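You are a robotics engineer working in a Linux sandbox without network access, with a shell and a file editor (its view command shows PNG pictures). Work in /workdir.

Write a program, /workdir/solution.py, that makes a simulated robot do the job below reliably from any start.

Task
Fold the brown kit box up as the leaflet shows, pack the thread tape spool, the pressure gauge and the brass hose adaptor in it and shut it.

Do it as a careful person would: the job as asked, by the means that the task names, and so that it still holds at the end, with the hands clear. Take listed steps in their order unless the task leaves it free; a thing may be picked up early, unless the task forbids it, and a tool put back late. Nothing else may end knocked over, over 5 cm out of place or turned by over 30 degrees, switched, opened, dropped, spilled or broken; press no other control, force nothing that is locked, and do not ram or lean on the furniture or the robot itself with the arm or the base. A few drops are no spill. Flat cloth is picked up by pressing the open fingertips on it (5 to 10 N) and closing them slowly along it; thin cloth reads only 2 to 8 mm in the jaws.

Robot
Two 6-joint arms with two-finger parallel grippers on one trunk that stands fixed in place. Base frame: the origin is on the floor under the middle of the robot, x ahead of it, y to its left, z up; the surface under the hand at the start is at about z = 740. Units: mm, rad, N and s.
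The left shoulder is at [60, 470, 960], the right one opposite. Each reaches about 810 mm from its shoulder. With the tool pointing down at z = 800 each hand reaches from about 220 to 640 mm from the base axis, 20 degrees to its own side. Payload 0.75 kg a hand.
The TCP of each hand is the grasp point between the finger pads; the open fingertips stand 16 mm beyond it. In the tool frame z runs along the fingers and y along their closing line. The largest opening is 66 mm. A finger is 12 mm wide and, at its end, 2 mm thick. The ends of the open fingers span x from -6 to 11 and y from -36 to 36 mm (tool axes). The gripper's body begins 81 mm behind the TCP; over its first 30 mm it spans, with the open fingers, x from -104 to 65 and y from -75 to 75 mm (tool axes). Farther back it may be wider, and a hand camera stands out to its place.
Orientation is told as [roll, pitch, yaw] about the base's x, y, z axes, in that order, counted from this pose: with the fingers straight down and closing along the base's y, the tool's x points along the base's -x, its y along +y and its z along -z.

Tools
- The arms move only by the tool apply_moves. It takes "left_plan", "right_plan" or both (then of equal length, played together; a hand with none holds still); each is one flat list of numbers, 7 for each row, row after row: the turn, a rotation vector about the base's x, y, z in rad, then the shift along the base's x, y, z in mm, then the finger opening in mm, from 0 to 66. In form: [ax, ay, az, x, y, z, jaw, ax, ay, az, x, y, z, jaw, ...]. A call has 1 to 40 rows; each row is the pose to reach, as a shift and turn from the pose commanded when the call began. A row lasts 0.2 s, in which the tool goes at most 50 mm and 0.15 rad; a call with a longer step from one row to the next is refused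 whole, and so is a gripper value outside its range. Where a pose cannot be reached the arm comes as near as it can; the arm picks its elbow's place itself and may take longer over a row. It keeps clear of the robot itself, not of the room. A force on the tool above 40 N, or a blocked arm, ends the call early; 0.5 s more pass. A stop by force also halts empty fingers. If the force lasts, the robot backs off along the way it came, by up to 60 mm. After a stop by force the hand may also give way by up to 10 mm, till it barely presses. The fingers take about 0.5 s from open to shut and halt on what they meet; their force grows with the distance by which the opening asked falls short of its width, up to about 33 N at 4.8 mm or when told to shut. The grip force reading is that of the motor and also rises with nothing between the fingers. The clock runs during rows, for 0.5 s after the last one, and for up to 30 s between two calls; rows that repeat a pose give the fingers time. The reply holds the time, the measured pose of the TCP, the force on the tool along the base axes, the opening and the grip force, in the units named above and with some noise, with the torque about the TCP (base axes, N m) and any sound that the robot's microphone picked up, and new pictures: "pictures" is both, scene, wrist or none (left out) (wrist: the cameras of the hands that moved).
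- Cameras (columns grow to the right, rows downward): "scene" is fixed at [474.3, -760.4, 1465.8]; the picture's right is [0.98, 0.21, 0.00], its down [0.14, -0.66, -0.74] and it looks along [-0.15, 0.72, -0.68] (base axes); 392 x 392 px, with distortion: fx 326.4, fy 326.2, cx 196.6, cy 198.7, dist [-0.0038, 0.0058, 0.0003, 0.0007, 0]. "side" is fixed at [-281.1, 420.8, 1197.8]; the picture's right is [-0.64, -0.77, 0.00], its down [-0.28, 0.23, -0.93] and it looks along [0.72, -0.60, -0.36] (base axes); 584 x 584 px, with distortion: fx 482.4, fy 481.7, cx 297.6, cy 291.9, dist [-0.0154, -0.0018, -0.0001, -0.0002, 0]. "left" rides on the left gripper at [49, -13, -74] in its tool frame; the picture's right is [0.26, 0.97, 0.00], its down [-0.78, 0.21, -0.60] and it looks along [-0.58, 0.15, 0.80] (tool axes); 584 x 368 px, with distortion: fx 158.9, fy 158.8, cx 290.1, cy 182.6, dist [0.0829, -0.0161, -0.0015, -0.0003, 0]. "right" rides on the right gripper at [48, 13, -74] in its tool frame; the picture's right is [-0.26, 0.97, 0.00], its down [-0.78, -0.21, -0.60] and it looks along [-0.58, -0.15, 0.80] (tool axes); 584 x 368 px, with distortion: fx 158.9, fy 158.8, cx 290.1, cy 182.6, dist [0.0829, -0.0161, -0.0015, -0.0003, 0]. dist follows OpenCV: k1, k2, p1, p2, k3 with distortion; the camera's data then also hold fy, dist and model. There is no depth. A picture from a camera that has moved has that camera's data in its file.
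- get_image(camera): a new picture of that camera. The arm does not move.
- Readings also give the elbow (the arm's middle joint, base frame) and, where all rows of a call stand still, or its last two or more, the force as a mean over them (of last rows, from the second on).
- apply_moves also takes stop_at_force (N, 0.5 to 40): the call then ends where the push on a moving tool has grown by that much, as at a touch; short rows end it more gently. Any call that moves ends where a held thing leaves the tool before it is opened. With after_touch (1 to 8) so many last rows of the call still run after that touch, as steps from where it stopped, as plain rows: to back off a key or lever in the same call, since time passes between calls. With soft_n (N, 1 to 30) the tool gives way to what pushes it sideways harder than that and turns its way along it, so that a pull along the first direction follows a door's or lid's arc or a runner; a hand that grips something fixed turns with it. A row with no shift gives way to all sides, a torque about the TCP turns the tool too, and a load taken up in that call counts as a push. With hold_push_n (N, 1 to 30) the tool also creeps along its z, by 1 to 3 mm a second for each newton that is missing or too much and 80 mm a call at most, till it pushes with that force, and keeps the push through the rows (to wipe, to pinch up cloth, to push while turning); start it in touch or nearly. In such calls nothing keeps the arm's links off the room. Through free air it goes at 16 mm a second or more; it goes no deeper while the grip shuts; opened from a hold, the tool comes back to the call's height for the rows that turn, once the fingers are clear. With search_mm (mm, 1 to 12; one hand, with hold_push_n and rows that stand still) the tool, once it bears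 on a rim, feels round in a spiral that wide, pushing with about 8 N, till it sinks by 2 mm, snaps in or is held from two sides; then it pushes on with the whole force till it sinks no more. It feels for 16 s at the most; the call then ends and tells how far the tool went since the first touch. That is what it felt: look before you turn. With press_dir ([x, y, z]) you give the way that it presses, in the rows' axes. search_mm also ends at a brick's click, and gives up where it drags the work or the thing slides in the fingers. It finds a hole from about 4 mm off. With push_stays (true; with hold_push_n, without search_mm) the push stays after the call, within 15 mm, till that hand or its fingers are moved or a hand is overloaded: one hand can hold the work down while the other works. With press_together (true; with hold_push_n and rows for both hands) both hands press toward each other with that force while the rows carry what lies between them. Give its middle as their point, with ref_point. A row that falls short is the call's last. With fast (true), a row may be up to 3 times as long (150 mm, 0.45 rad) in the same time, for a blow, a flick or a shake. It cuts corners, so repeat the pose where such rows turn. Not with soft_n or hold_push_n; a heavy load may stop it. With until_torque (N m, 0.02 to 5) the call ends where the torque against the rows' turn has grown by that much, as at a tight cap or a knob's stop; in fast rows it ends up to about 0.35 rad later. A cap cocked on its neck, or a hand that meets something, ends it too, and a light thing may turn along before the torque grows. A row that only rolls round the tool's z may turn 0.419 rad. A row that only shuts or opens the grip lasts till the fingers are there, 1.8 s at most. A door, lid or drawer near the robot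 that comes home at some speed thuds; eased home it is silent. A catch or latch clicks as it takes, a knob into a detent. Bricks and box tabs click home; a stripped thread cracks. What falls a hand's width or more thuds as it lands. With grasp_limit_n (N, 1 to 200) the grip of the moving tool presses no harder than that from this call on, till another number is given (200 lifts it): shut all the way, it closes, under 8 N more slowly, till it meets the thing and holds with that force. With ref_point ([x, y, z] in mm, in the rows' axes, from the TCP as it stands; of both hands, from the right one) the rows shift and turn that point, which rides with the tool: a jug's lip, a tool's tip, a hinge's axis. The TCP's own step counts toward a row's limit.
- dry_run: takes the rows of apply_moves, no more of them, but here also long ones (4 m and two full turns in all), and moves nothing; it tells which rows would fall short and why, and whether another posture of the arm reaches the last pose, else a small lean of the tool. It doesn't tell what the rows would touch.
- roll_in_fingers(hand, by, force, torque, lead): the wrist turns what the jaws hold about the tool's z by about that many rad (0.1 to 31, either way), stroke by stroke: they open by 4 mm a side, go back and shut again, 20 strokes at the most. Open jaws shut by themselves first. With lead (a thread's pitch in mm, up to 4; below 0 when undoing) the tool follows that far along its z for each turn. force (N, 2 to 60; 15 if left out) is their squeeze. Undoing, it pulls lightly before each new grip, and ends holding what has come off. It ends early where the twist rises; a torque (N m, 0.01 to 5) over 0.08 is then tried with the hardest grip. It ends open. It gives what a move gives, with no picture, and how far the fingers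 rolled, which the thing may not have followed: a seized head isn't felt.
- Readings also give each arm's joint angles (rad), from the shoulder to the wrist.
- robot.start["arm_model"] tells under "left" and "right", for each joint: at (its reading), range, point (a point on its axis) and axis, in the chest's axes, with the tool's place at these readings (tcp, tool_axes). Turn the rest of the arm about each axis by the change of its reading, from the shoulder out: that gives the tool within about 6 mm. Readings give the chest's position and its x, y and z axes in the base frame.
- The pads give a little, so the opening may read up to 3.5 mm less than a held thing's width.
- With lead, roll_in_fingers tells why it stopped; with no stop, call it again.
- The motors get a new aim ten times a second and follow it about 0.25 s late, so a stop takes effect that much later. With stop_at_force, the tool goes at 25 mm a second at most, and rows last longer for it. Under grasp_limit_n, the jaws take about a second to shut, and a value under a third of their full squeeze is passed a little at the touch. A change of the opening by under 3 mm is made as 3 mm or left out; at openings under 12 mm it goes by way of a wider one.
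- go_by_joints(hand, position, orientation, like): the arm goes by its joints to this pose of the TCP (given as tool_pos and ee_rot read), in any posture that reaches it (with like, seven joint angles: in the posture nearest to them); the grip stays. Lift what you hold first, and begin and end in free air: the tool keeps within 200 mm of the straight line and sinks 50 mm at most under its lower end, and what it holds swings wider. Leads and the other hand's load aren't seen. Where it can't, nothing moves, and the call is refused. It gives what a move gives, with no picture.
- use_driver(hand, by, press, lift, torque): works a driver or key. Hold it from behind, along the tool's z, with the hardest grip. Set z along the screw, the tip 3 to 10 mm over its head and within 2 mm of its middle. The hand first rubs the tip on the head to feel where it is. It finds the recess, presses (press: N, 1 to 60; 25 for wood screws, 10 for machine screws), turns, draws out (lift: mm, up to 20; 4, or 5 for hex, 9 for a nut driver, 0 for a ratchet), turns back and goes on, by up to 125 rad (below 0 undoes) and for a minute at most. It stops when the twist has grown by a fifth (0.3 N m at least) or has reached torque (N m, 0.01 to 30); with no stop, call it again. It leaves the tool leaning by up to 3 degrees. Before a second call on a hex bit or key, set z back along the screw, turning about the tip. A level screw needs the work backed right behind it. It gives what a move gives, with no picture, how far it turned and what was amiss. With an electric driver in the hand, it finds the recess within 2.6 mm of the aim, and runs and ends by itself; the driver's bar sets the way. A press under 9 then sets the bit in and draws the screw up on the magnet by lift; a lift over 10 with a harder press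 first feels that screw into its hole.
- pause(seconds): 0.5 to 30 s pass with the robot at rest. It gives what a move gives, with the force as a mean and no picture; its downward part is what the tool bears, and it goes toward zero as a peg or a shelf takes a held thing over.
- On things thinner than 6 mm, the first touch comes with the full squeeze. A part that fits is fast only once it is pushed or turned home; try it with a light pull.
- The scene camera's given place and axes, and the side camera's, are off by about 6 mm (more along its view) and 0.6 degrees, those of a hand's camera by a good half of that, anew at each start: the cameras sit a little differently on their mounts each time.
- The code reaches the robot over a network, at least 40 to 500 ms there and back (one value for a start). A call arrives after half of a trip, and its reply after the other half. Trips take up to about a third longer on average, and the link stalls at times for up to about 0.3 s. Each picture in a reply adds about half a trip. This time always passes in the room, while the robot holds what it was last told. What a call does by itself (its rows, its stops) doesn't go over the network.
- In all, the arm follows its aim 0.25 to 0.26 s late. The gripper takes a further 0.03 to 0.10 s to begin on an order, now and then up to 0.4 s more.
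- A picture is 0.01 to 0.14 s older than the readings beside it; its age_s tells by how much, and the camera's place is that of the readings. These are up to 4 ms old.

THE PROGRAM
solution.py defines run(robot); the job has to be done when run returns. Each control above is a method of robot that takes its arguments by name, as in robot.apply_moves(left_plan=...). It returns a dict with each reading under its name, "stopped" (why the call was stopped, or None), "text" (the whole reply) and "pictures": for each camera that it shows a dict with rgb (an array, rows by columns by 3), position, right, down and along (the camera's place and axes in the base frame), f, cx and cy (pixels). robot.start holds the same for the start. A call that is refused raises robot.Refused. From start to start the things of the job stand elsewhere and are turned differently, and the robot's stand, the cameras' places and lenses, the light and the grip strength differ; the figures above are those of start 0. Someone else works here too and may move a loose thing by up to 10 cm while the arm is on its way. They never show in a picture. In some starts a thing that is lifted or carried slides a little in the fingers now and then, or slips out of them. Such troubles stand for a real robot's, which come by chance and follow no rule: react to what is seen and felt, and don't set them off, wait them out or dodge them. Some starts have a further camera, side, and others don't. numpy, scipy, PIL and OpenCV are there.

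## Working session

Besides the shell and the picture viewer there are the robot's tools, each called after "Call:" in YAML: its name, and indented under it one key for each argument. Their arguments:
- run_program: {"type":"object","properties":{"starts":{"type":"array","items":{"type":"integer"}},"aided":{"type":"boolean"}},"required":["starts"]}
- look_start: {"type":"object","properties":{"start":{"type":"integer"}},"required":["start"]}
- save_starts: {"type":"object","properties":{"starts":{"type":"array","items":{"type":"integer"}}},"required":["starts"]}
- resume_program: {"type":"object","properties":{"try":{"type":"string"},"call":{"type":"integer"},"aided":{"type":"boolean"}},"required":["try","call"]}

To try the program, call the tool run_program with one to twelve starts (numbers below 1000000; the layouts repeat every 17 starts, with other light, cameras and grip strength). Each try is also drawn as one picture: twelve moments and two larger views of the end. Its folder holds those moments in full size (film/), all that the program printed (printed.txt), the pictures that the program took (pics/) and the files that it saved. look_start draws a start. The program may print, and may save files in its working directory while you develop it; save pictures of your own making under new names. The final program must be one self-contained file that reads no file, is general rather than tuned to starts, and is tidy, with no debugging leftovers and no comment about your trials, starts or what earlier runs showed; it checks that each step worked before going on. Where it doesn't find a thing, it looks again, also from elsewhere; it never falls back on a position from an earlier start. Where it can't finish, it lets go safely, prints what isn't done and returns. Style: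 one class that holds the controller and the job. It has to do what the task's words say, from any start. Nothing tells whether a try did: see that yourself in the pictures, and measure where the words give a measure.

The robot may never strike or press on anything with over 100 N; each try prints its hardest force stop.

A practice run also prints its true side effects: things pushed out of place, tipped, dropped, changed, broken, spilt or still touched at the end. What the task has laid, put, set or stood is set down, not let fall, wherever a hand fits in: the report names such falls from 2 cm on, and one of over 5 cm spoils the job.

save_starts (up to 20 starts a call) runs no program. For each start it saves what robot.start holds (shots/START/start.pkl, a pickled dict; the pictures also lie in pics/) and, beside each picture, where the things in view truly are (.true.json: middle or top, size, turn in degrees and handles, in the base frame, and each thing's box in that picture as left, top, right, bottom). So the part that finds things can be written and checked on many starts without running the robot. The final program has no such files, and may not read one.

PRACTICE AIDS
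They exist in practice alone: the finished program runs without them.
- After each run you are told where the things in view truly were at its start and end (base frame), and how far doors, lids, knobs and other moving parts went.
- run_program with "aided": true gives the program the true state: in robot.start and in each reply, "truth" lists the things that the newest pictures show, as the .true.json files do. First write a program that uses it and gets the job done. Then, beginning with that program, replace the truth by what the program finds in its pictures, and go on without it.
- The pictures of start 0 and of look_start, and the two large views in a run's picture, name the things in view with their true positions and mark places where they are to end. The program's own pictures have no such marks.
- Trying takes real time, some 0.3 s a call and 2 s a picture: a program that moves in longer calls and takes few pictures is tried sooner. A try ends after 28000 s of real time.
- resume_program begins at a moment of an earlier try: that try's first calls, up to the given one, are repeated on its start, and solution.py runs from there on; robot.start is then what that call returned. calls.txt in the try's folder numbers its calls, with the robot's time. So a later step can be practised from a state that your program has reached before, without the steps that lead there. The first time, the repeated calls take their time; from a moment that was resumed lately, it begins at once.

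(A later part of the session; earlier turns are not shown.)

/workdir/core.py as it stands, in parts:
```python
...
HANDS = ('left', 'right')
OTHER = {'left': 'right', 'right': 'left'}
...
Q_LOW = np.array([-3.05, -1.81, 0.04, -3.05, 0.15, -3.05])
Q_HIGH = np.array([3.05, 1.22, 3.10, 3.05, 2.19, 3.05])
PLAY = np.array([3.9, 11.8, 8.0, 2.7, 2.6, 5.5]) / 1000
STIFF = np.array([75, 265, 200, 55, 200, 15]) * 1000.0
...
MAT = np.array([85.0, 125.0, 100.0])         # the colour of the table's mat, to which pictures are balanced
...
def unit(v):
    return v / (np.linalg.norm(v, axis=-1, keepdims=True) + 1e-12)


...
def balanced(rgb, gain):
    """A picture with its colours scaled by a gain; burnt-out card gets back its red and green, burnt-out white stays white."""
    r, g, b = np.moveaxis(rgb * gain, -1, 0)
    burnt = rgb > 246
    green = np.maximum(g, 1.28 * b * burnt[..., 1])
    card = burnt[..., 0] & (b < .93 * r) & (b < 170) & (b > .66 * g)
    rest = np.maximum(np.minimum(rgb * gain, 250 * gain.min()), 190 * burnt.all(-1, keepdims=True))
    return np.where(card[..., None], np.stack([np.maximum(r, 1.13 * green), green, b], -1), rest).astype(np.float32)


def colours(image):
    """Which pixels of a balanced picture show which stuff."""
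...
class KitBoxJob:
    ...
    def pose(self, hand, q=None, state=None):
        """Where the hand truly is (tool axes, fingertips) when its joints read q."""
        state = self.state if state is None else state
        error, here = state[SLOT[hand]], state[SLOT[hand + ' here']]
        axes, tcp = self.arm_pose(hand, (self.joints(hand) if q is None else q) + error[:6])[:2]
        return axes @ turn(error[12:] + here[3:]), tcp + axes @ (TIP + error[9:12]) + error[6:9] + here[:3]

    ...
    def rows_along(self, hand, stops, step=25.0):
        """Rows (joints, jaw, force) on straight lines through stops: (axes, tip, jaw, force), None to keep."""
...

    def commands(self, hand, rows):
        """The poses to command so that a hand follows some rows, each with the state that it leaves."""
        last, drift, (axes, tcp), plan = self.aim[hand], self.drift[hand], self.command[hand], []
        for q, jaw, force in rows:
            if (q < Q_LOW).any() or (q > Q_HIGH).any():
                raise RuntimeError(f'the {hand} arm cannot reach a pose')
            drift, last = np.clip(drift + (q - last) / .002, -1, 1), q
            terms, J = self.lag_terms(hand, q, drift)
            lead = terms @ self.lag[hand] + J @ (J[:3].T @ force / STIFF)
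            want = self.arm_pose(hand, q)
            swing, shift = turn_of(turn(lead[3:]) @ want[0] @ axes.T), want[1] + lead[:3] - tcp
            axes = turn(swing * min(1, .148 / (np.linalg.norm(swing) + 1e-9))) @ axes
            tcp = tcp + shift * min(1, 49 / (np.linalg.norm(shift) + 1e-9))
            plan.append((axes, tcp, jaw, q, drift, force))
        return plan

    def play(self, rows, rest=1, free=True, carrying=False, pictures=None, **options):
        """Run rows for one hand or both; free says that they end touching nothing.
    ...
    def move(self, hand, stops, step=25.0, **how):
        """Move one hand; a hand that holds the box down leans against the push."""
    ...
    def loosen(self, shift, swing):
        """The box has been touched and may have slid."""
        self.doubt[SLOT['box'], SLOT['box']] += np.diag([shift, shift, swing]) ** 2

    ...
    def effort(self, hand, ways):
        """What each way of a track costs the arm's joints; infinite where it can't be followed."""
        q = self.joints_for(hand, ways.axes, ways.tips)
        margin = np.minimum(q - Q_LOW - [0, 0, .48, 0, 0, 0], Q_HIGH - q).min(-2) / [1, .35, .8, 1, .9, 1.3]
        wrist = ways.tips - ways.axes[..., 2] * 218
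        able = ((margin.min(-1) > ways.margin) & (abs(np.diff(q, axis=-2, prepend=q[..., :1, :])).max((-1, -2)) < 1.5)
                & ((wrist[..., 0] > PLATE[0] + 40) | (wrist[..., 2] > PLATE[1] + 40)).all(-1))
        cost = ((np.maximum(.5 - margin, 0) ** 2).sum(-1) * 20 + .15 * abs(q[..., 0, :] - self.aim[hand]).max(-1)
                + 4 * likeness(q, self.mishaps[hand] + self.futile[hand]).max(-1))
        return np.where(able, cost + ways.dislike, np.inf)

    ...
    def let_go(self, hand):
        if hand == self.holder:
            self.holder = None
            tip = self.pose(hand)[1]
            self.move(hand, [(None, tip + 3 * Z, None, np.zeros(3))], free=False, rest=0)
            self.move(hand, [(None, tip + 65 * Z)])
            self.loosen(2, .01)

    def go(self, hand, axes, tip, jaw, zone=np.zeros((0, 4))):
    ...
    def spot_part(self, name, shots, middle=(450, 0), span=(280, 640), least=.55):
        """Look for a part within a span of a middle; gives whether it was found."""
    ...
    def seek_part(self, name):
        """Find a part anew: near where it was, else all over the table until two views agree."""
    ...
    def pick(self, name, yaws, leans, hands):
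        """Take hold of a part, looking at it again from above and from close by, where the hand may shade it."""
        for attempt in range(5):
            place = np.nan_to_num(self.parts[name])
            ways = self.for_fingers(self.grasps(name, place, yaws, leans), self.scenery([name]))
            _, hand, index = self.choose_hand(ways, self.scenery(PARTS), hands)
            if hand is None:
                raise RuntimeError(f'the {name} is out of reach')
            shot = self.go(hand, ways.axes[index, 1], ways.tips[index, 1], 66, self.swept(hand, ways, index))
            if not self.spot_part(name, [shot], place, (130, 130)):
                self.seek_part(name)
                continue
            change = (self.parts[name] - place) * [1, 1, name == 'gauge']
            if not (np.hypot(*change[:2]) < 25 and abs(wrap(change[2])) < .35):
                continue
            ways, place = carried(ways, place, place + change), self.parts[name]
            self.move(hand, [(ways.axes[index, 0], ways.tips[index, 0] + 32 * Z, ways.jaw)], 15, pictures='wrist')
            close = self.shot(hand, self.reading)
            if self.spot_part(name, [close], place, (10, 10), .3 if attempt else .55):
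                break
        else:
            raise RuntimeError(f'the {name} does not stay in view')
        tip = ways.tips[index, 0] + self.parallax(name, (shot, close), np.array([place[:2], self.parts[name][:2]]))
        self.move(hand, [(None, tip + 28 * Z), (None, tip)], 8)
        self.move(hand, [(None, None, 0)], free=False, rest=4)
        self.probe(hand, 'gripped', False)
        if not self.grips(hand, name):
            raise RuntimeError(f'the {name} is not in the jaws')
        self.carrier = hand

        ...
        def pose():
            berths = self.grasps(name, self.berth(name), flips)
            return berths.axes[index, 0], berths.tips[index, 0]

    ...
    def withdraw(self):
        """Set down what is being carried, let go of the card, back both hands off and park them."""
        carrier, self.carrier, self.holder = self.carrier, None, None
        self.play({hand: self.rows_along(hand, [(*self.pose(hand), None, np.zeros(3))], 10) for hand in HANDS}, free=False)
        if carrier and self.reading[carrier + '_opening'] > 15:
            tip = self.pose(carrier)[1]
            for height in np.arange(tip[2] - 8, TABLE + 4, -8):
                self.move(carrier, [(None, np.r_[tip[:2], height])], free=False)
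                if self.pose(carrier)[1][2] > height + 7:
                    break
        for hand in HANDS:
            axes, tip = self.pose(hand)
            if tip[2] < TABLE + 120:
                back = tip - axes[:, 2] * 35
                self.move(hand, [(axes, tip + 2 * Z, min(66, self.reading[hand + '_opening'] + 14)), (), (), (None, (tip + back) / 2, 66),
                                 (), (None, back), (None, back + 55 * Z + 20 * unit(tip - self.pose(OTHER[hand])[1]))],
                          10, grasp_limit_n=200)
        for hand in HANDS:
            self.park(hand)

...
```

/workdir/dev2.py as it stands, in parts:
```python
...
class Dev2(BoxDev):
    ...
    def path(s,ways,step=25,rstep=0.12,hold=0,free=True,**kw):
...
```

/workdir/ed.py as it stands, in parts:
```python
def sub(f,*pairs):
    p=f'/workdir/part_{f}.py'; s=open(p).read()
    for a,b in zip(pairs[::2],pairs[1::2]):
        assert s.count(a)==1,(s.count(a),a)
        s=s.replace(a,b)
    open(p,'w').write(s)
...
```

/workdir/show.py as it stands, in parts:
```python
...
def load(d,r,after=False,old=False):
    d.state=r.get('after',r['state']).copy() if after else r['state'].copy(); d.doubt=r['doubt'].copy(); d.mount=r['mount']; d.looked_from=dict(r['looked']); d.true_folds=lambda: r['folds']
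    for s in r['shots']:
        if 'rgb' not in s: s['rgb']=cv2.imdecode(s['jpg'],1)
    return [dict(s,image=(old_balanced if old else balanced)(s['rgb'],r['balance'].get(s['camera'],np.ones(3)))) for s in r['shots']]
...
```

View /workdir/v/a.png

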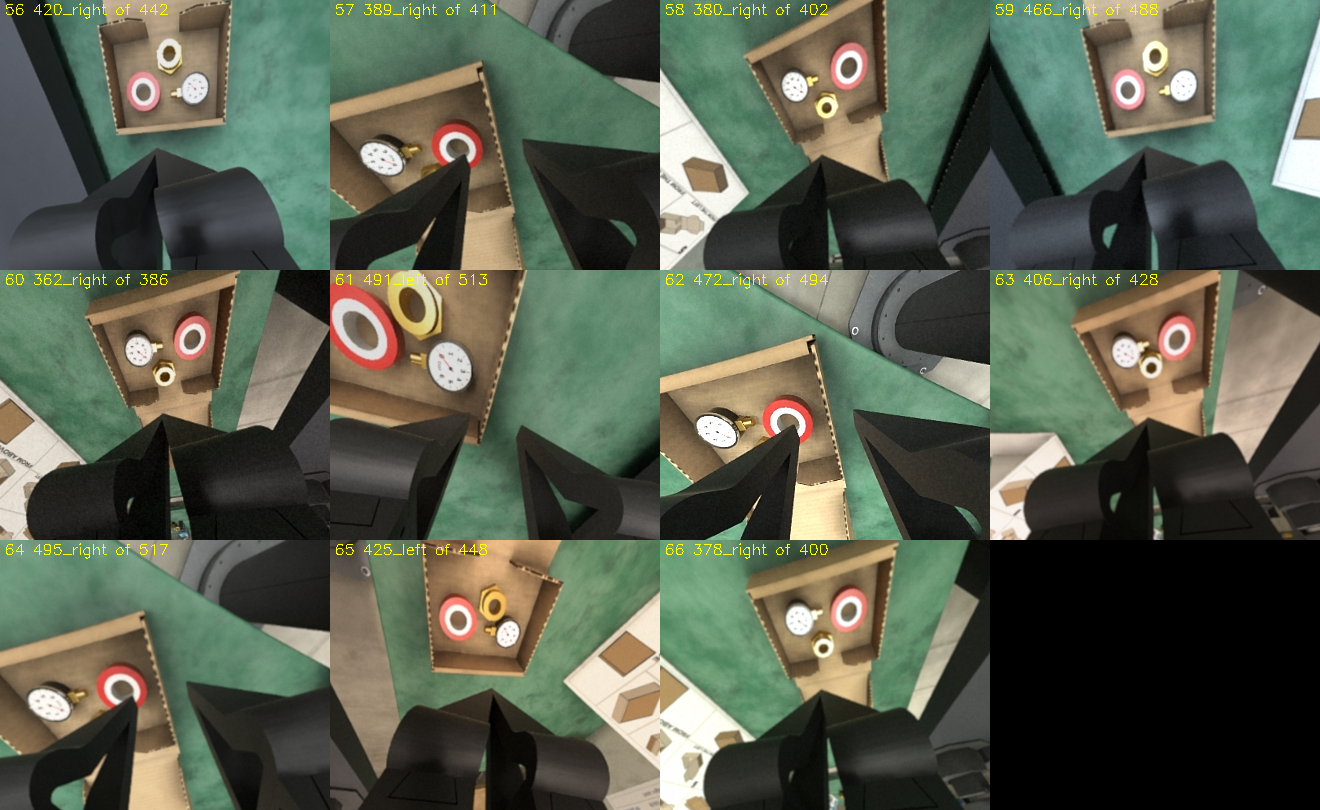

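```bash
cd /workdir && python3 - <<'E'
import glob,json,os,numpy as np
for p in sorted(glob.glob('runs/074_start62/pics/*.json'),key=lambda p:int(os.path.basename(p).split('_')[0])):
    n=int(os.path.basename(p).split('_')[0])
    if 335<n<475:
        j=json.load(open(p))
        if 'scene' in p or 'side' in p: print(os.path.basename(p)[:-5],end=' | '); continue
        print(os.path.basename(p)[:-5],np.round(j['position']),np.round(j['along'],2))
E
sed -n '325,425p' runs/074_start62/calls.txt | awk '{printf "%s:%s:%s ", $1,$2,substr($4,1,1)}' | fold -w 220; cat devc.py
```

```text
336_right [299.  27. 997.] [ 0.42  0.75 -0.51]
337_right [333. -88. 927.] [ 0.07  0.59 -0.8 ]
340_right [ 482. -173.  925.] [-0.38  0.46 -0.8 ]
341_left [340.  48. 898.] [ 0.36  0.27 -0.89]
344_right [ 346. -120.  838.] [-0.6   0.67 -0.44]
345_scene | 346_side | 350_right [ 332. -136.  849.] [-0.6   0.67 -0.43]
354_right [ 333. -138.  850.] [-0.6   0.67 -0.44]
363_left [ 400.  106. 1011.] [ 0.42 -0.41 -0.81]
364_right [ 367.  -60. 1025.] [-0.31  0.62 -0.72]
366_right [ 503. -190.  921.] [-0.38  0.46 -0.8 ]
369_right [293. -26. 926.] [ 0.21  0.55 -0.81]
370_right [409.  -0. 917.] [-0.25  0.17 -0.95]
373_left [398. 332. 882.] [ 0.5  -0.41 -0.76]
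374_scene | 375_side | 382_left [420. 326. 983.] [ 0.1  -0.96 -0.26]
383_right [450. -88. 912.] [ 0.24  0.74 -0.62]
386_right [ 397. -191.  911.] [ 0.69  0.35 -0.63]
387_right [ 372.  -16. 1028.] [ 0.3  -0.63 -0.72]
388_right [ 558. -196.  909.] [-0.27 -0.53 -0.8 ]
389_right [ 554. -192.  871.] [-0.27 -0.53 -0.8 ]
395_right [411. -89. 897.] [ 0.53  0.25 -0.81]
399_right [412. -87. 915.] [ 0.53  0.26 -0.81]
400_left [308. 409. 910.] [ 0.1  -0.41 -0.9 ]
401_left [309. 410. 874.] [ 0.11 -0.42 -0.9 ]
406_left [331.  69. 866.] [-0.18 -0.4  -0.9 ]
410_left [330.  69. 919.] [-0.18 -0.39 -0.9 ]
412_right [ 370.  -15. 1029.] [ 0.3  -0.63 -0.72]
413_right [311.  88. 909.] [ 0.03 -0.59 -0.8 ]
415_right [312.  88. 871.] [ 0.03 -0.59 -0.81]
420_right [420. -97. 906.] [-0.26  0.52 -0.81]
421_scene | 422_side | 426_right [422. -96. 917.] [-0.26  0.52 -0.81]
427_right [ 414. -147. 1030.] [ 0.39  0.57 -0.73]
428_right [ 657. -353.  912.] [-0.49  0.33 -0.81]
429_right [ 658. -340.  874.] [-0.51  0.3  -0.81]
430_right [ 659. -337.  909.] [-0.51  0.29 -0.81]
441_scene | 442_side | 443_right [ 443. -129. 1064.] [-0.12  0.67 -0.73]
444_scene | 445_side | 446_right [ 665. -257.  917.] [-0.09  0.13 -0.99]
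447_right [ 668. -255.  884.] [-0.08  0.14 -0.99]
451_right [ 552. -266.  872.] [-0.08  0.13 -0.99]
455_right [ 553. -265.  927.] [-0.08  0.13 -0.99]
456_right [ 413. -147. 1029.] [ 0.39  0.57 -0.72]
457_right [ 594. -281.  913.] [-0.5   0.3  -0.81]
458_right [ 597. -279.  874.] [-0.52  0.29 -0.81]
462_right [ 463. -165.  905.] [-0.27  0.52 -0.81]
466_right [ 462. -165.  916.] [-0.26  0.53 -0.81]
467_right [ 352. -124. 1055.] [ 0.68  0.25 -0.69]
468_right [309. -54. 922.] [ 0.54  0.25 -0.81]
472_right [ 324. -110.  926.] [ 0.2   0.54 -0.81]
473_right [ 361. -193.  895.] [ 0.64  0.46 -0.61]
325:1050.1:a 326:1052.5:a 327:1055.2:a 328:1055.7:g 329:1056.1:g 330:1059.0:a 331:1061.0:a 332:1068.7:a 333:1073.8:a 334:1075.6:a 335:1077.2:a 336:1081.1:a 337:1088.4:a 338:1090.7:a 339:1095.5:a 340:1098.2:a 341:1102.6:a
 342:1105.5:a 343:1107.3:a 344:1109.5:a 345:1111.3:a 346:1113.9:a 347:1115.8:a 348:1123.0:a 349:1125.4:a 350:1127.0:a 351:1129.4:a 352:1131.5:a 353:1134.7:a 354:1136.4:a 355:1138.6:a 356:1140.3:a 357:1143.6:a 358:1145.1:
a 359:1152.2:a 360:1153.8:a 361:1155.4:a 362:1157.6:a 363:1159.4:a 364:1163.3:a 365:1167.5:a 366:1169.9:a 367:1171.7:a 368:1173.9:a 369:1175.7:a 370:1177.4:a 371:1186.2:a 372:1191.4:a 373:1191.9:g 374:1192.3:g 375:1195.2
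:a 376:1196.8:a 377:1199.6:a 378:1201.4:a 379:1204.8:a 380:1208.9:a 381:1210.8:a 382:1212.4:a 383:1213.8:a 384:1215.0:a 385:1216.2:a 386:1217.4:a 387:1218.6:a 388:1219.8:a 389:1221.1:a 390:1222.2:a 391:1226.0:a 392:1230.
4:a 393:1230.7:g 394:1231.1:g 395:1234.9:a 396:1235.6:g 397:1236.0:g 398:1239.6:a 399:1241.5:a 400:1243.7:a 401:1245.5:a 402:1246.8:a 403:1254.1:a 404:1255.6:a 405:1257.2:a 406:1259.4:a 407:1261.4:a 408:1266.6:a 409:1270
.9:a 410:1272.7:a 411:1275.2:a 412:1277.0:a 413:1278.9:a 414:1286.1:a 415:1288.8:a 416:1290.3:a 417:1292.5:a 418:1294.3:a 419:1298.5:a 420:1302.9:a 421:1305.1:a 422:1309.4:a 423:1312.2:a 424:1317.5:a 425:1319.2:a import os
os.environ.setdefault('OMP_NUM_THREADS','1')
import sys, pickle, time, traceback
from core import *
np.set_printoptions(precision=1,suppress=True,linewidth=220)
TRUE={'front':'front wall','top':'wall top','inner':'inner wall','back':'back wall','lid':'lid','flap':'lid flap'}
for e,w in (('+','right'),('-','left')): TRUE.update({'side'+e:w+' side','front ear'+e:w+' front ear','back ear'+e:w+' back ear','wing'+e:w+' lid wing'})
N={'spool':'thread tape spool','gauge':'pressure gauge','adaptor':'brass hose adaptor'}
def brief(x):
    if isinstance(x,(float,np.floating)): return f'{x:.1f}'
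    if isinstance(x,np.ndarray): return '('+' '.join(brief(float(v)) for v in x.ravel())+')'
    if isinstance(x,(tuple,list)): return '['+' '.join(map(brief,x))+']'
    if isinstance(x,dict): return '{'+' '.join(f'{k}:{brief(v)}' for k,v in x.items())+'}'
    return str(x)
def deg(p): return np.r_[p[:2],np.degrees(p[2])]
def packed(x):
    if 'jpg' not in x: x['jpg']=cv2.imencode('.jpg',x['rgb'],[cv2.IMWRITE_JPEG_QUALITY,97,cv2.IMWRITE_JPEG_SAMPLING_FACTOR,cv2.IMWRITE_JPEG_SAMPLING_FACTOR_444])[1]
    return {k:v for k,v in x.items() if k not in('image','rgb')}
class Tap:
    def __init__(s,robot): s.r=robot; s.n=0; s.log=[]; s.true={}; s.fresh=set(); s.start=robot.start; s.Refused=robot.Refused; s.take(robot.start)
    def take(s,o):
        if o.get('truth'): s.fresh=set()
        for t in o.get('truth') or []: n=t['name'].replace('brown kit box ',''); s.true[n]=t; s.fresh.add(n)
        for l in o.get('text','').split('\n'):
            if s.n and any(w in l for w in ('sound','click','hear','out of reach','thud')): print(f'   [{s.n}] !',l[:200])
        if o.get('stopped'): print(f'   [{s.n}] stopped',o['stopped'],o['left_force'],o['right_force'])
    def __getattr__(s,name):
        def f(**k):
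            o=getattr(s.r,name)(**k); s.n+=1; s.take(o); return o
        return f
class Dev(KitBoxJob):
    probing=False; until=None
    def __init__(s,robot,state=None):
        sys.stdout=open('out.txt','w',buffering=1); tap=Tap(robot); s.fits=[]
        if state:
            s.__dict__.update(pickle.load(open(state,'rb'))); tap.n=s.n0; tap.true={**s.true0,**tap.true}; s.robot=tap; s.reading.update(robot.start); s.fits=[]; [s.__dict__.setdefault(k,v) for k,v in dict(tries=Counter(),carrier=None,arm_gap=6,stuck=set(),packers=[]).items()]
        else: super().__init__(tap)
    def keep(s,tag=''):
        d={k:v for k,v in s.__dict__.items() if k not in('robot','fits','until','probing')}; d['reading']={k:v for k,v in s.reading.items() if k not in('pictures','truth')}
        d['n0']=s.robot.n; d['true0']=s.robot.true; pickle.dump(d,open(f'state{s.robot.n}.pkl','wb')); print('== state',s.robot.n,tag,'t',s.reading['time_s'],'cpu',round(time.process_time()))
        if s.until and s.until(s): raise KeyboardInterrupt
    def note(s,*a): print(f'[{s.robot.n}]',*map(brief,a))
    def true_folds(s): return {k:s.robot.true[n]['now'] for k,n in TRUE.items() if n in s.robot.true}
    def true_part(s,name):
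        t=s.robot.true.get(N[name]); return t and np.array([*t['centre'][:2],np.radians(t['yaw']-90)])
    def true_box(s):
        b=s.robot.true.get('brown kit box'); return b and np.array([*b['centre'][:2],np.radians(b['yaw'])])
    def shot(s,camera,reply=None):
        p=super().shot(camera,reply); p['n']=s.robot.n; return p
    def record(s,kind,shots,**k):
        rec=dict(kind=kind,n=s.robot.n,shots=[packed(x) for x in shots],state=s.state.copy(),doubt=s.doubt.copy(),looked=dict(s.looked_from),folds=s.true_folds(),fresh=set(s.robot.fresh),true={k:v for k,v in s.robot.true.items() if 'now' not in v},mount=s.mount,balance=dict(s.balance),**k)
        s.fits.append(rec); return rec
    def fit(s,shots,*a,**k):
        rec=s.record('fit',shots); n=super().fit(shots,*a,**k); rec['after']=s.state.copy(); return n
    def spot_part(s,name,shots,*a,**k):
        s.record('part',shots,args=(name,*a),edges=s.edges); return super().spot_part(name,shots,*a,**k)
    def measure(s,shots,*a):
        s.record('measure',shots,args=a); return super().measure(shots,*a)
    def probe(s,h,tag,look=True):
        if look and s.probing: s.record('probe',[s.shot(h)],tag=tag)
        B,t=s.box(); tb=s.true_box(); own=s.folds(); tf=s.true_folds(); shown=getattr(s,'shown',{})
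        f={k:(v,own[k]) for k,v in tf.items() if abs(v-shown.get(k,0))>2 or (not look and abs(v-own[k])>7)}; s.shown={**shown,**{k:v[0] for k,v in f.items()}}
        s.note(tag,h[0],'tip',(s.pose(h)[1]-t)@B,'miss',(s.pose(h)[1]-s.pose(h,s.aim[h])[1])@B,'F',np.array(s.reading[h+'_force'])@B,'jaw',s.reading[h+'_opening'],'box',deg(s.place()),'' if tb is None else deg(np.r_[(s.place()-tb)[:2],wrap((s.place()-tb)[2])]),f)
    def end(s):
        pickle.dump(s.fits,open('fits.pkl','wb')); sys.stdout.flush()
def session(robot,f=lambda d:d.run(),state=None,cls=Dev,**k):
    d=cls(robot,state); d.__dict__.update(k)
    try: f(d)
    except KeyboardInterrupt: pass
    except Exception: traceback.print_exc(file=sys.stdout)
    finally: d.end()
```

```bash
cd /workdir && python3 - <<'E'
import glob,json,os,numpy as np,cv2
L=[]
for p in sorted(glob.glob('runs/074_start61/pics/*.json'),key=lambda p:int(os.path.basename(p).split('_')[0])):
    n=int(os.path.basename(p).split('_')[0])
    if 395<n<475:
        j=json.load(open(p))
        if 'scene' in p or 'side' in p: print(os.path.basename(p)[:-5],end=' | '); continue
        print(os.path.basename(p)[:-5],np.round(j['position']),np.round(j['along'],2))
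ims=[cv2.imread(f'runs/074_start62/pics/{n}_right.png')[:270,130:460] for n in (428,429,430,446)]
cv2.imwrite('v/a.png',np.hstack(ims))
E
```

```text
397_left [406.  42. 909.] [ 0.78  0.15 -0.61]
398_right [ 667. -302.  918.] [-0.36  0.33 -0.87]
399_scene | 400_side | 401_right [ 665. -310.  916.] [-0.36  0.33 -0.87]
402_scene | 403_side | 404_right [ 665. -310.  916.] [-0.36  0.33 -0.87]
405_scene | 406_side | 407_right [ 665. -311.  916.] [-0.36  0.33 -0.87]
408_scene | 409_side | 410_right [ 662. -311.  911.] [-0.36  0.33 -0.87]
411_scene | 412_side | 418_scene | 419_side | 420_left [ 433.  164. 1055.] [ 0.17 -0.56 -0.81]
421_scene | 422_side | 423_scene | 424_side | 425_left [ 350.  669. 1026.] [ 0.15 -0.56 -0.82]
426_scene | 427_side | 428_right [ 579. -288.  900.] [ 0.72  0.05 -0.69]
429_right [ 580. -282.  865.] [ 0.72  0.05 -0.69]
434_right [335. -55. 851.] [ 0.56  0.45 -0.69]
438_right [335. -53. 905.] [ 0.56  0.46 -0.69]
439_left [ 430.  133. 1025.] [ 0.59  0.16 -0.79]
441_left [376. -63. 911.] [ 0.03  0.59 -0.81]
442_left [379. -68. 872.] [ 0.03  0.59 -0.81]
446_left [396. 135. 894.] [ 0.59  0.15 -0.8 ]
451_left [398. 135. 912.] [ 0.59  0.14 -0.79]
452_left [ 429.  133. 1027.] [ 0.59  0.16 -0.79]
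453_left [297. 629. 904.] [ 0.57  0.15 -0.81]
454_left [296. 629. 868.] [ 0.57  0.15 -0.81]
458_left [462. 148. 909.] [ 0.17 -0.57 -0.81]
462_left [461. 147. 913.] [ 0.16 -0.56 -0.81]
463_right [ 575. -200.  890.] [ 0.81  0.19 -0.56]
464_right [ 573. -206.  854.] [ 0.79  0.26 -0.55]
469_right [332. -70. 842.] [ 0.6   0.58 -0.55]
473_right [332. -70. 894.] [ 0.6   0.59 -0.55]
474_left [ 430.  136. 1025.] [ 0.59  0.16 -0.79]
```

View /workdir/v/a.png

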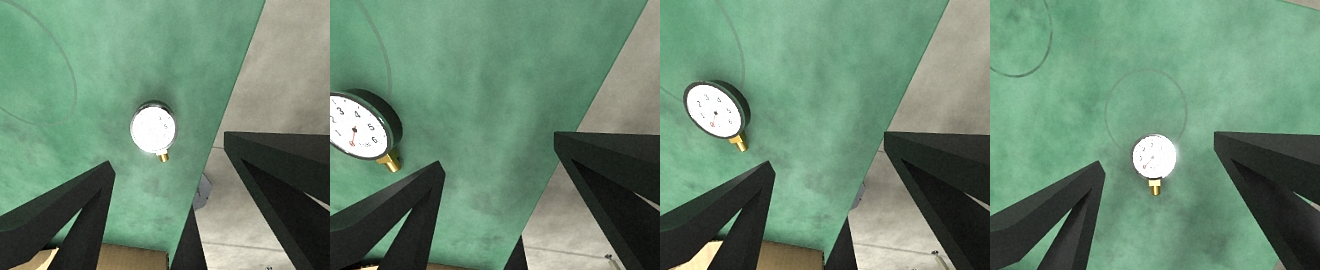

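```bash
cd /workdir && python3 - <<'E'
import cv2,numpy as np
ims=[cv2.imread(f'runs/074_start61/pics/{n}.png')[:270,130:460] for n in ('398_right','410_right','428_right','429_right')]
big=[cv2.resize(i[70:205,80:245],None,fx=2,fy=2,interpolation=cv2.INTER_NEAREST) for i in ims]
cv2.imwrite('v/a.png',np.vstack([np.hstack(ims),np.hstack(big)]))
E
cat t30.py; cat t31.py
```

```text
from show import *
ims=[];ims2=[]
for run,n in eval(sys.argv[1]):
    recs=pickle.load(open(f'runs/{run}/fits.pkl','rb')); d=blank(run)
    r=[r for r in recs if r['kind']=='part' and r['n']==n][0]; s=load(d,r)[0]; v=d.view(s); t=r['true'][N[r['args'][0]]]['centre']
    c=project(v,np.array(t,float)).astype(int); im=np.clip(s['image'],0,255).astype(np.uint8); st=colours(s['image'])
    m=np.zeros_like(im)
    for k,col in (('mat',(0,120,0)),('card',(150,90,40)),('red',(255,0,0)),('white',(255,255,255)),('polish',(255,255,0))): m[st[k]]=col
    cr=lambda a: cv2.resize(cv2.getRectSubPix(a,(110,110),(float(c[0]),float(c[1]))),None,fx=3,fy=3,interpolation=cv2.INTER_NEAREST)
    ims.append(cr(im)); ims2.append(cr(m))
tools.sheet(ims+ims2,len(ims))
from show import *
import core_old, glob
def go(d,name,sh,a):
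    mid=np.array(a[0]) if len(a)>0 else np.array((450,0)); span=a[1] if len(a)>1 else (280,640)
    p,_=d.find_part(name,sh,mid,span,6); return d.find_part(name,sh,p,(8,8),2)
out=[]
for run in sorted(x.split('/')[1] for r in sys.argv[2:] for x in glob.glob(f'runs/{r}*')):
    try: recs=pickle.load(open(f'runs/{run}/fits.pkl','rb')); d=blank(run)
    except Exception as e: continue
    o=core_old.KitBoxJob.__new__(core_old.KitBoxJob); seen=set()
    for r in recs:
        if r['kind']!='part': continue
        name=r['args'][0]; t=r['true'].get(N[name])
        if not t: continue
        key=(name,len(r['shots']),r['shots'][0]['camera'],tuple(np.round(t['centre'],-1)),tuple(np.round(r['shots'][0]['eye'],-1)))
        if key in seen: continue
        seen.add(key); sh=load(d,r); d.edges=r['edges']; o.__dict__.update(d.__dict__)
        tc=np.array(t['centre'][:2])-(8*np.array([np.cos(np.radians(t['yaw']-90)),np.sin(np.radians(t['yaw']-90))]) if name=='gauge' else 0)
        (p,s),(q,u)=go(o,name,load(d,r,old=True),r['args'][1:]),go(d,name,sh,r['args'][1:])
        out.append((run,r['n'],name,len(sh),sh[0]['camera'],np.hypot(*(p[:2]-tc)),s,np.hypot(*(q[:2]-tc)),u,np.isnan(p[2]),np.isnan(q[2])))
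    del recs
pickle.dump(out,open(sys.argv[1],'wb'))
```

View /workdir/v/a.png

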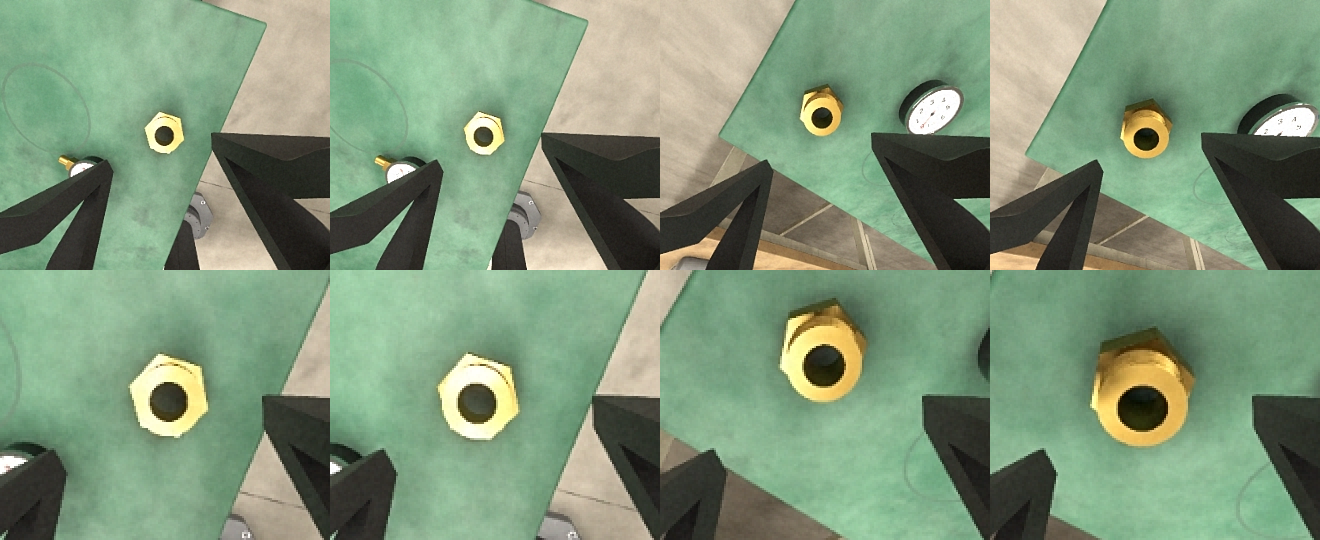

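```bash
cd /workdir && cat > t42.py <<'E'
import cv2,numpy as np,sys
import core,core_old
from core import *
def gain(rgb):
    red, green, blue = np.moveaxis(rgb.astype(np.float32), -1, 0)
    mat = (green > red * 1.2) & (green > blue) & (green > 50)
    return MAT/np.median(rgb[mat],0)
rows=[]
for f,c in eval(sys.argv[1]):
    rgb=cv2.imread(f)[...,::-1].copy(); g=gain(rgb); im=balanced(rgb,g); st=colours(im)
    m=np.zeros_like(rgb)
    for k,col in (('mat',(0,120,0)),('card',(150,90,40)),('red',(255,0,0)),('white',(255,255,255)),('polish',(255,255,0))): m[st[k]]=col
    m[st['polish']&st['card']]=(255,150,0)
    cr=lambda a: cv2.resize(a[c[1]-40:c[1]+40,c[0]-40:c[0]+40],None,fx=4,fy=4,interpolation=cv2.INTER_NEAREST)
    rows.append(np.vstack([cr(rgb),cr(np.clip(im,0,255).astype(np.uint8)),cr(m)]))
    print(g.round(2),[tuple(int(v) for v in rgb[c[1]+int(12*np.sin(a)),c[0]+int(12*np.cos(a))]) for a in np.arange(8)*np.pi/4])
cv2.imwrite('v/a.png',np.hstack(rows)[...,::-1])
E
python3 t42.py "[('runs/074_start61/pics/398_right.png',(294,135)),('runs/074_start61/pics/410_right.png',(284,135)),('runs/074_start61/pics/428_right.png',(292,115))]"
```

```text
[0.65 0.71 0.71] [(253, 238, 142), (255, 251, 163), (255, 255, 204), (255, 255, 220), (255, 255, 199), (255, 255, 223), (253, 251, 178), (254, 243, 149)]
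[0.62 0.68 0.68] [(253, 252, 159), (255, 255, 178), (255, 252, 201), (154, 145, 91), (255, 255, 213), (255, 255, 239), (254, 252, 240), (255, 254, 187)]
[0.65 0.72 0.72] [(238, 193, 93), (76, 62, 6), (49, 41, 0), (47, 38, 0), (255, 255, 172), (255, 242, 142), (249, 211, 108), (248, 200, 98)]
```

View /workdir/v/a.png

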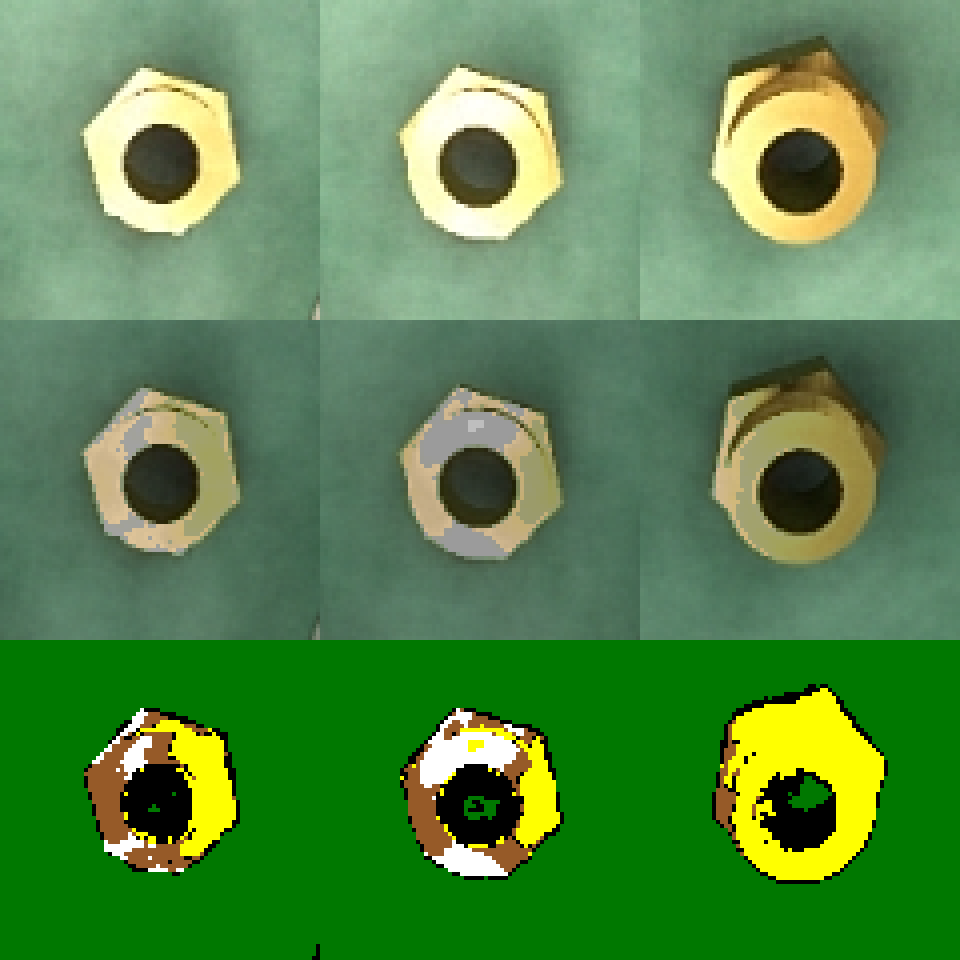

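```bash
cd /workdir && cp core.py core_old.py && python3 - <<'E'
from ed import *
sub('head','''    rest = np.maximum(np.minimum(rgb * gain, 250 * gain.min()), 190 * burnt.all(-1, keepdims=True))
''','''    ceiling = 250 * gain.min()
    rest = np.minimum(rgb * gain, ceiling) * np.where(burnt[..., :2].all(-1, keepdims=True), max(1, 190 / ceiling), 1)
''')
sub('motion','''    def commands(self, hand, rows):
''','''    def rows_in_reach(self, hand, stops):
        """Rows along some stops that go no further than the arm reaches without being stretched."""
        q, rows = np.clip(self.aim[hand], Q_LOW, Q_HIGH), []
        for wanted, jaw, force in self.rows_along(hand, stops, 10):
            if (wanted > Q_LOW + ELBOW_BEND).all() and (wanted < Q_HIGH).all():
                q = wanted
            rows.append((q, jaw, force))
        return rows

    def commands(self, hand, rows):
''')
sub('head','''PLAY = np.array(''','''ELBOW_BEND = np.array([0, 0, .48, 0, 0, 0])  # nearer to its limit than this, the arm is too stretched to be steered
PLAY = np.array(''')
sub('plan','''q - Q_LOW - [0, 0, .48, 0, 0, 0], Q_HIGH''','''q - Q_LOW - ELBOW_BEND, Q_HIGH''')
sub('job','''        self.play({hand: self.rows_along(hand, [(*self.pose(hand), None, np.zeros(3))], 10) for hand in HANDS}, free=False)
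''','''        self.play({hand: self.rows_in_reach(hand, [(*self.pose(hand), None, np.zeros(3))]) for hand in HANDS}, free=False)
''',
'''                back = tip - axes[:, 2] * 35
                self.move(hand, [(axes, tip + 2 * Z, min(66, self.reading[hand + '_opening'] + 14)), (), (), (None, (tip + back) / 2, 66),
                                 (), (None, back), (None, back + 55 * Z + 20 * unit(tip - self.pose(OTHER[hand])[1]))],
                          10, grasp_limit_n=200)
''','''                back, apart = tip - axes[:, 2] * 35, unit(tip - self.pose(OTHER[hand])[1])
                stops = [(axes, tip + 2 * Z, min(66, self.reading[hand + '_opening'] + 14)), (), (),
                         (None, (tip + back) / 2, 66), (), (None, back), (None, back + 55 * Z + 20 * apart)]
                self.play({hand: self.rows_in_reach(hand, stops)}, grasp_limit_n=200)
''',
'''            if not self.spot_part(name, [shot], place, (130, 130)):
                self.seek_part(name)
''','''            if not self.spot_part(name, [shot], place, (130, 130)):
                self.futile[hand].append(self.aim[hand])
                self.seek_part(name)
''',
'''            self.move(hand, [(None, tip + 65 * Z)])
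            self.loosen(2, .01)
''','''            self.play({hand: self.rows_in_reach(hand, [(None, tip + 65 * Z)], 25)})
            self.loosen(2, .01)
''')
sub('motion','''    def rows_in_reach(self, hand, stops):
''','''    def rows_in_reach(self, hand, stops, step=10.0):
''','''self.rows_along(hand, stops, 10):
            if (wanted''','''self.rows_along(hand, stops, step):
            if (wanted''')
E
sh build.sh; cat show.py | head -30; cat mk.sh; cat t32.py; (time python3 t31.py p068.pkl 068) 2>&1 | tail -4
```

```text
import sys,pickle
from devc import *
import tools
def blank(run):
    import glob
    f=sorted(glob.glob(f'runs/{run}/state*.pkl'))
    d=KitBoxJob.__new__(KitBoxJob)
    if f: d.__dict__.update(pickle.load(open(f[0],'rb')))
    else: d.__dict__.update(pickle.load(open(sorted(glob.glob('runs/*_start'+run.split('start')[1]+'/state*.pkl'))[-1],'rb')))
    d.note=lambda *a: print(*map(brief,a)); d.true_part=lambda n:None
    return d
def old_balanced(rgb,g): return np.minimum(rgb*g,250*g.min()).astype(np.float32)
def load(d,r,after=False,old=False):
    d.state=r.get('after',r['state']).copy() if after else r['state'].copy(); d.doubt=r['doubt'].copy(); d.mount=r['mount']; d.looked_from=dict(r['looked']); d.true_folds=lambda: r['folds']
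    for s in r['shots']:
        if 'rgb' not in s: s['rgb']=cv2.imdecode(s['jpg'],1)
    return [dict(s,image=(old_balanced if old else balanced)(s['rgb'],r['balance'].get(s['camera'],np.ones(3)))) for s in r['shots']]
def draw(d,s,scale=1.5,folds=None,text=''):
    v=d.view(s); im=cv2.resize(np.clip(s['image'],0,255).astype(np.uint8),None,fx=scale,fy=scale,interpolation=cv2.INTER_CUBIC)
    _,_,px,_,_,free=d.outline(v,d.frames(folds),6)
    for p,f in zip(px,free): cv2.circle(im,tuple(int(x) for x in (p+.5)*scale),1,(0,255,255) if f else (255,0,255),-1)
    cv2.putText(im,text,(5,18),0,.6,(255,255,0),2)
    return im
if __name__=='__main__':
    run=sys.argv[1]; recs=pickle.load(open(f'runs/{run}/fits.pkl','rb')); d=blank(run); ims=[]
    for n in eval(sys.argv[2]):
        rs=[r for r in recs if r['n']==n]
        if not rs: print('none',n); continue
        r=rs[-1]; sh=load(d,r,True)
        ims.append(draw(d,sh[0],float(sys.argv[4]) if len(sys.argv)>4 else 1.3,text=f"{n} {r['kind']} {r.get('tag','')}"))
cd /workdir; (OMP_NUM_THREADS=1 timeout 570 python3 mock.py "$1" > m1.txt 2>&1 & OMP_NUM_THREADS=1 timeout 570 python3 mock.py "$2" > m2.txt 2>&1; wait; cat m1.txt m2.txt | cut -c1-700)
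import pickle,numpy as np
o=pickle.load(open('p062.pkl','rb'))+pickle.load(open('p064.pkl','rb'))
for name in('adaptor','gauge','spool'):
  for kind,f in (('hand',lambda r:r[3]==1 and r[4] in('left','right')),('fixed',lambda r:r[3]<=2 and r[4] not in('left','right')),('many',lambda r:r[3]>2)):
    R=[r for r in o if r[2]==name and f(r)]
    for lab,i in (('old',5),('new',7)):
        good=[r[i+1] for r in R if r[i]<15]; bad=[r[i+1] for r in R if r[i]>=15]
        print(name,kind,lab,len(good),'err %.1f'%np.mean([r[i] for r in R if r[i]<15]),'good',np.percentile(good,[0,5,25,50]).round(2),'bad',np.sort(bad)[::-1][:8].round(2),'nan',sum(r[9+(i==7)] for r in R))
for r in o:
    if (r[7]>=15 and r[8]>.5) or (r[7]<15 and r[8]<.58 and r[3]==1): print(r[0],r[1],r[2],r[3],r[4],np.round(r[5:9],2))

real	2m3.250s
user	2m1.637s
sys	0m1.265s
```

```bash
cd /workdir && sed -i 's/^def old_balanced.*/from core_old import balanced as old_balanced/' show.py && (OMP_NUM_THREADS=1 python3 t31.py p062.pkl 068 & OMP_NUM_THREADS=1 python3 t31.py p064.pkl 064 067; wait) && python3 t32.py | cut -c1-200; python3 t42.py "[('runs/074_start61/pics/398_right.png',(294,135)),('runs/074_start61/pics/410_right.png',(284,135))]"
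```

```text
adaptor hand old 236 err 5.5 good [0.4  0.68 0.82 0.84] bad [0.85 0.81 0.62 0.3  0.2  0.   0.   0.  ] nan 0
adaptor hand new 236 err 5.5 good [0.51 0.71 0.82 0.85] bad [0.85 0.81 0.62 0.3  0.2  0.   0.   0.  ] nan 0
adaptor fixed old 15 err 7.1 good [0.85 0.89 1.23 1.42] bad [1.43 1.38 0.81 0.81 0.8  0.07] nan 0
adaptor fixed new 15 err 7.1 good [0.85 0.89 1.23 1.42] bad [1.43 1.38 0.81 0.81 0.8  0.07] nan 0
adaptor many old 29 err 5.2 good [3.17 3.42 4.66 5.43] bad [] nan 0
adaptor many new 29 err 5.2 good [3.17 3.42 4.66 5.43] bad [] nan 0
gauge hand old 213 err 5.5 good [0.49 0.82 0.85 0.87] bad [0.89 0.88 0.84 0.8  0.38 0.35 0.06 0.03] nan 10
gauge hand new 213 err 5.5 good [0.49 0.82 0.85 0.87] bad [0.89 0.88 0.84 0.8  0.38 0.35 0.06 0.03] nan 10
gauge fixed old 12 err 6.0 good [0.33 0.49 0.86 1.73] bad [0.2  0.08 0.05] nan 5
gauge fixed new 12 err 6.0 good [0.33 0.49 0.86 1.73] bad [0.2  0.08 0.05] nan 5
gauge many old 29 err 5.1 good [1.2  1.53 4.24 5.17] bad [] nan 0
gauge many new 29 err 5.1 good [1.2  1.53 4.24 5.17] bad [] nan 0
spool hand old 203 err 5.0 good [0.57 0.81 0.87 0.92] bad [0.92 0.91 0.89 0.17] nan 0
spool hand new 203 err 5.0 good [0.57 0.81 0.87 0.92] bad [0.92 0.91 0.89 0.17] nan 0
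spool fixed old 15 err 3.6 good [0.24 0.69 1.24 1.66] bad [0.91] nan 0
spool fixed new 15 err 3.6 good [0.24 0.69 1.24 1.66] bad [0.91] nan 0
spool many old 29 err 4.8 good [2.7  3.51 5.48 6.32] bad [] nan 0
spool many new 29 err 4.8 good [2.7  3.51 5.48 6.32] bad [] nan 0
068_start47 25 gauge 1 left [16.    0.84 16.    0.84]
068_start47 26 gauge 1 left [16.21  0.89 16.21  0.89]
068_start47 359 adaptor 1 left [18.48  0.85 18.48  0.85]
068_start47 360 adaptor 1 left [18.95  0.81 18.95  0.81]
068_start47 390 spool 1 left [15.38  0.89 15.38  0.89]
068_start47 392 spool 1 left [15.76  0.92 15.76  0.92]
068_start47 393 spool 1 left [15.86  0.91 15.86  0.91]
068_start47 423 gauge 1 left [16.65  0.88 16.65  0.88]
068_start50 410 adaptor 2 scene [18.1   0.81 18.1   0.81]
068_start50 458 adaptor 2 scene [26.4  0.8 26.4  0.8]
068_start50 484 adaptor 1 right [4.74 0.4  8.31 0.51]
068_start50 486 adaptor 2 scene [18.14  0.81 18.14  0.81]
068_start53 224 adaptor 2 scene [16.22  1.43 16.22  1.43]
068_start53 226 spool 2 scene [16.13  0.91 16.13  0.91]
068_start54 36 adaptor 1 left [16.95  0.62 16.95  0.62]
068_start54 369 gauge 1 left [4.04 0.49 4.04 0.49]
064_start18 355 gauge 1 right [16.25  0.8  16.25  0.8 ]
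064_start23 432 adaptor 2 scene [15.25  1.38 15.25  1.38]
067_start38 610 spool 1 right [2.45 0.57 2.45 0.57]
[0.65 0.71 0.71] [(253, 238, 142), (255, 251, 163), (255, 255, 204), (255, 255, 220), (255, 255, 199), (255, 255, 223), (253, 251, 178), (254, 243, 149)]
[0.62 0.68 0.68] [(253, 252, 159), (255, 255, 178), (255, 252, 201), (154, 145, 91), (255, 255, 213), (255, 255, 239), (254, 252, 240), (255, 254, 187)]
```

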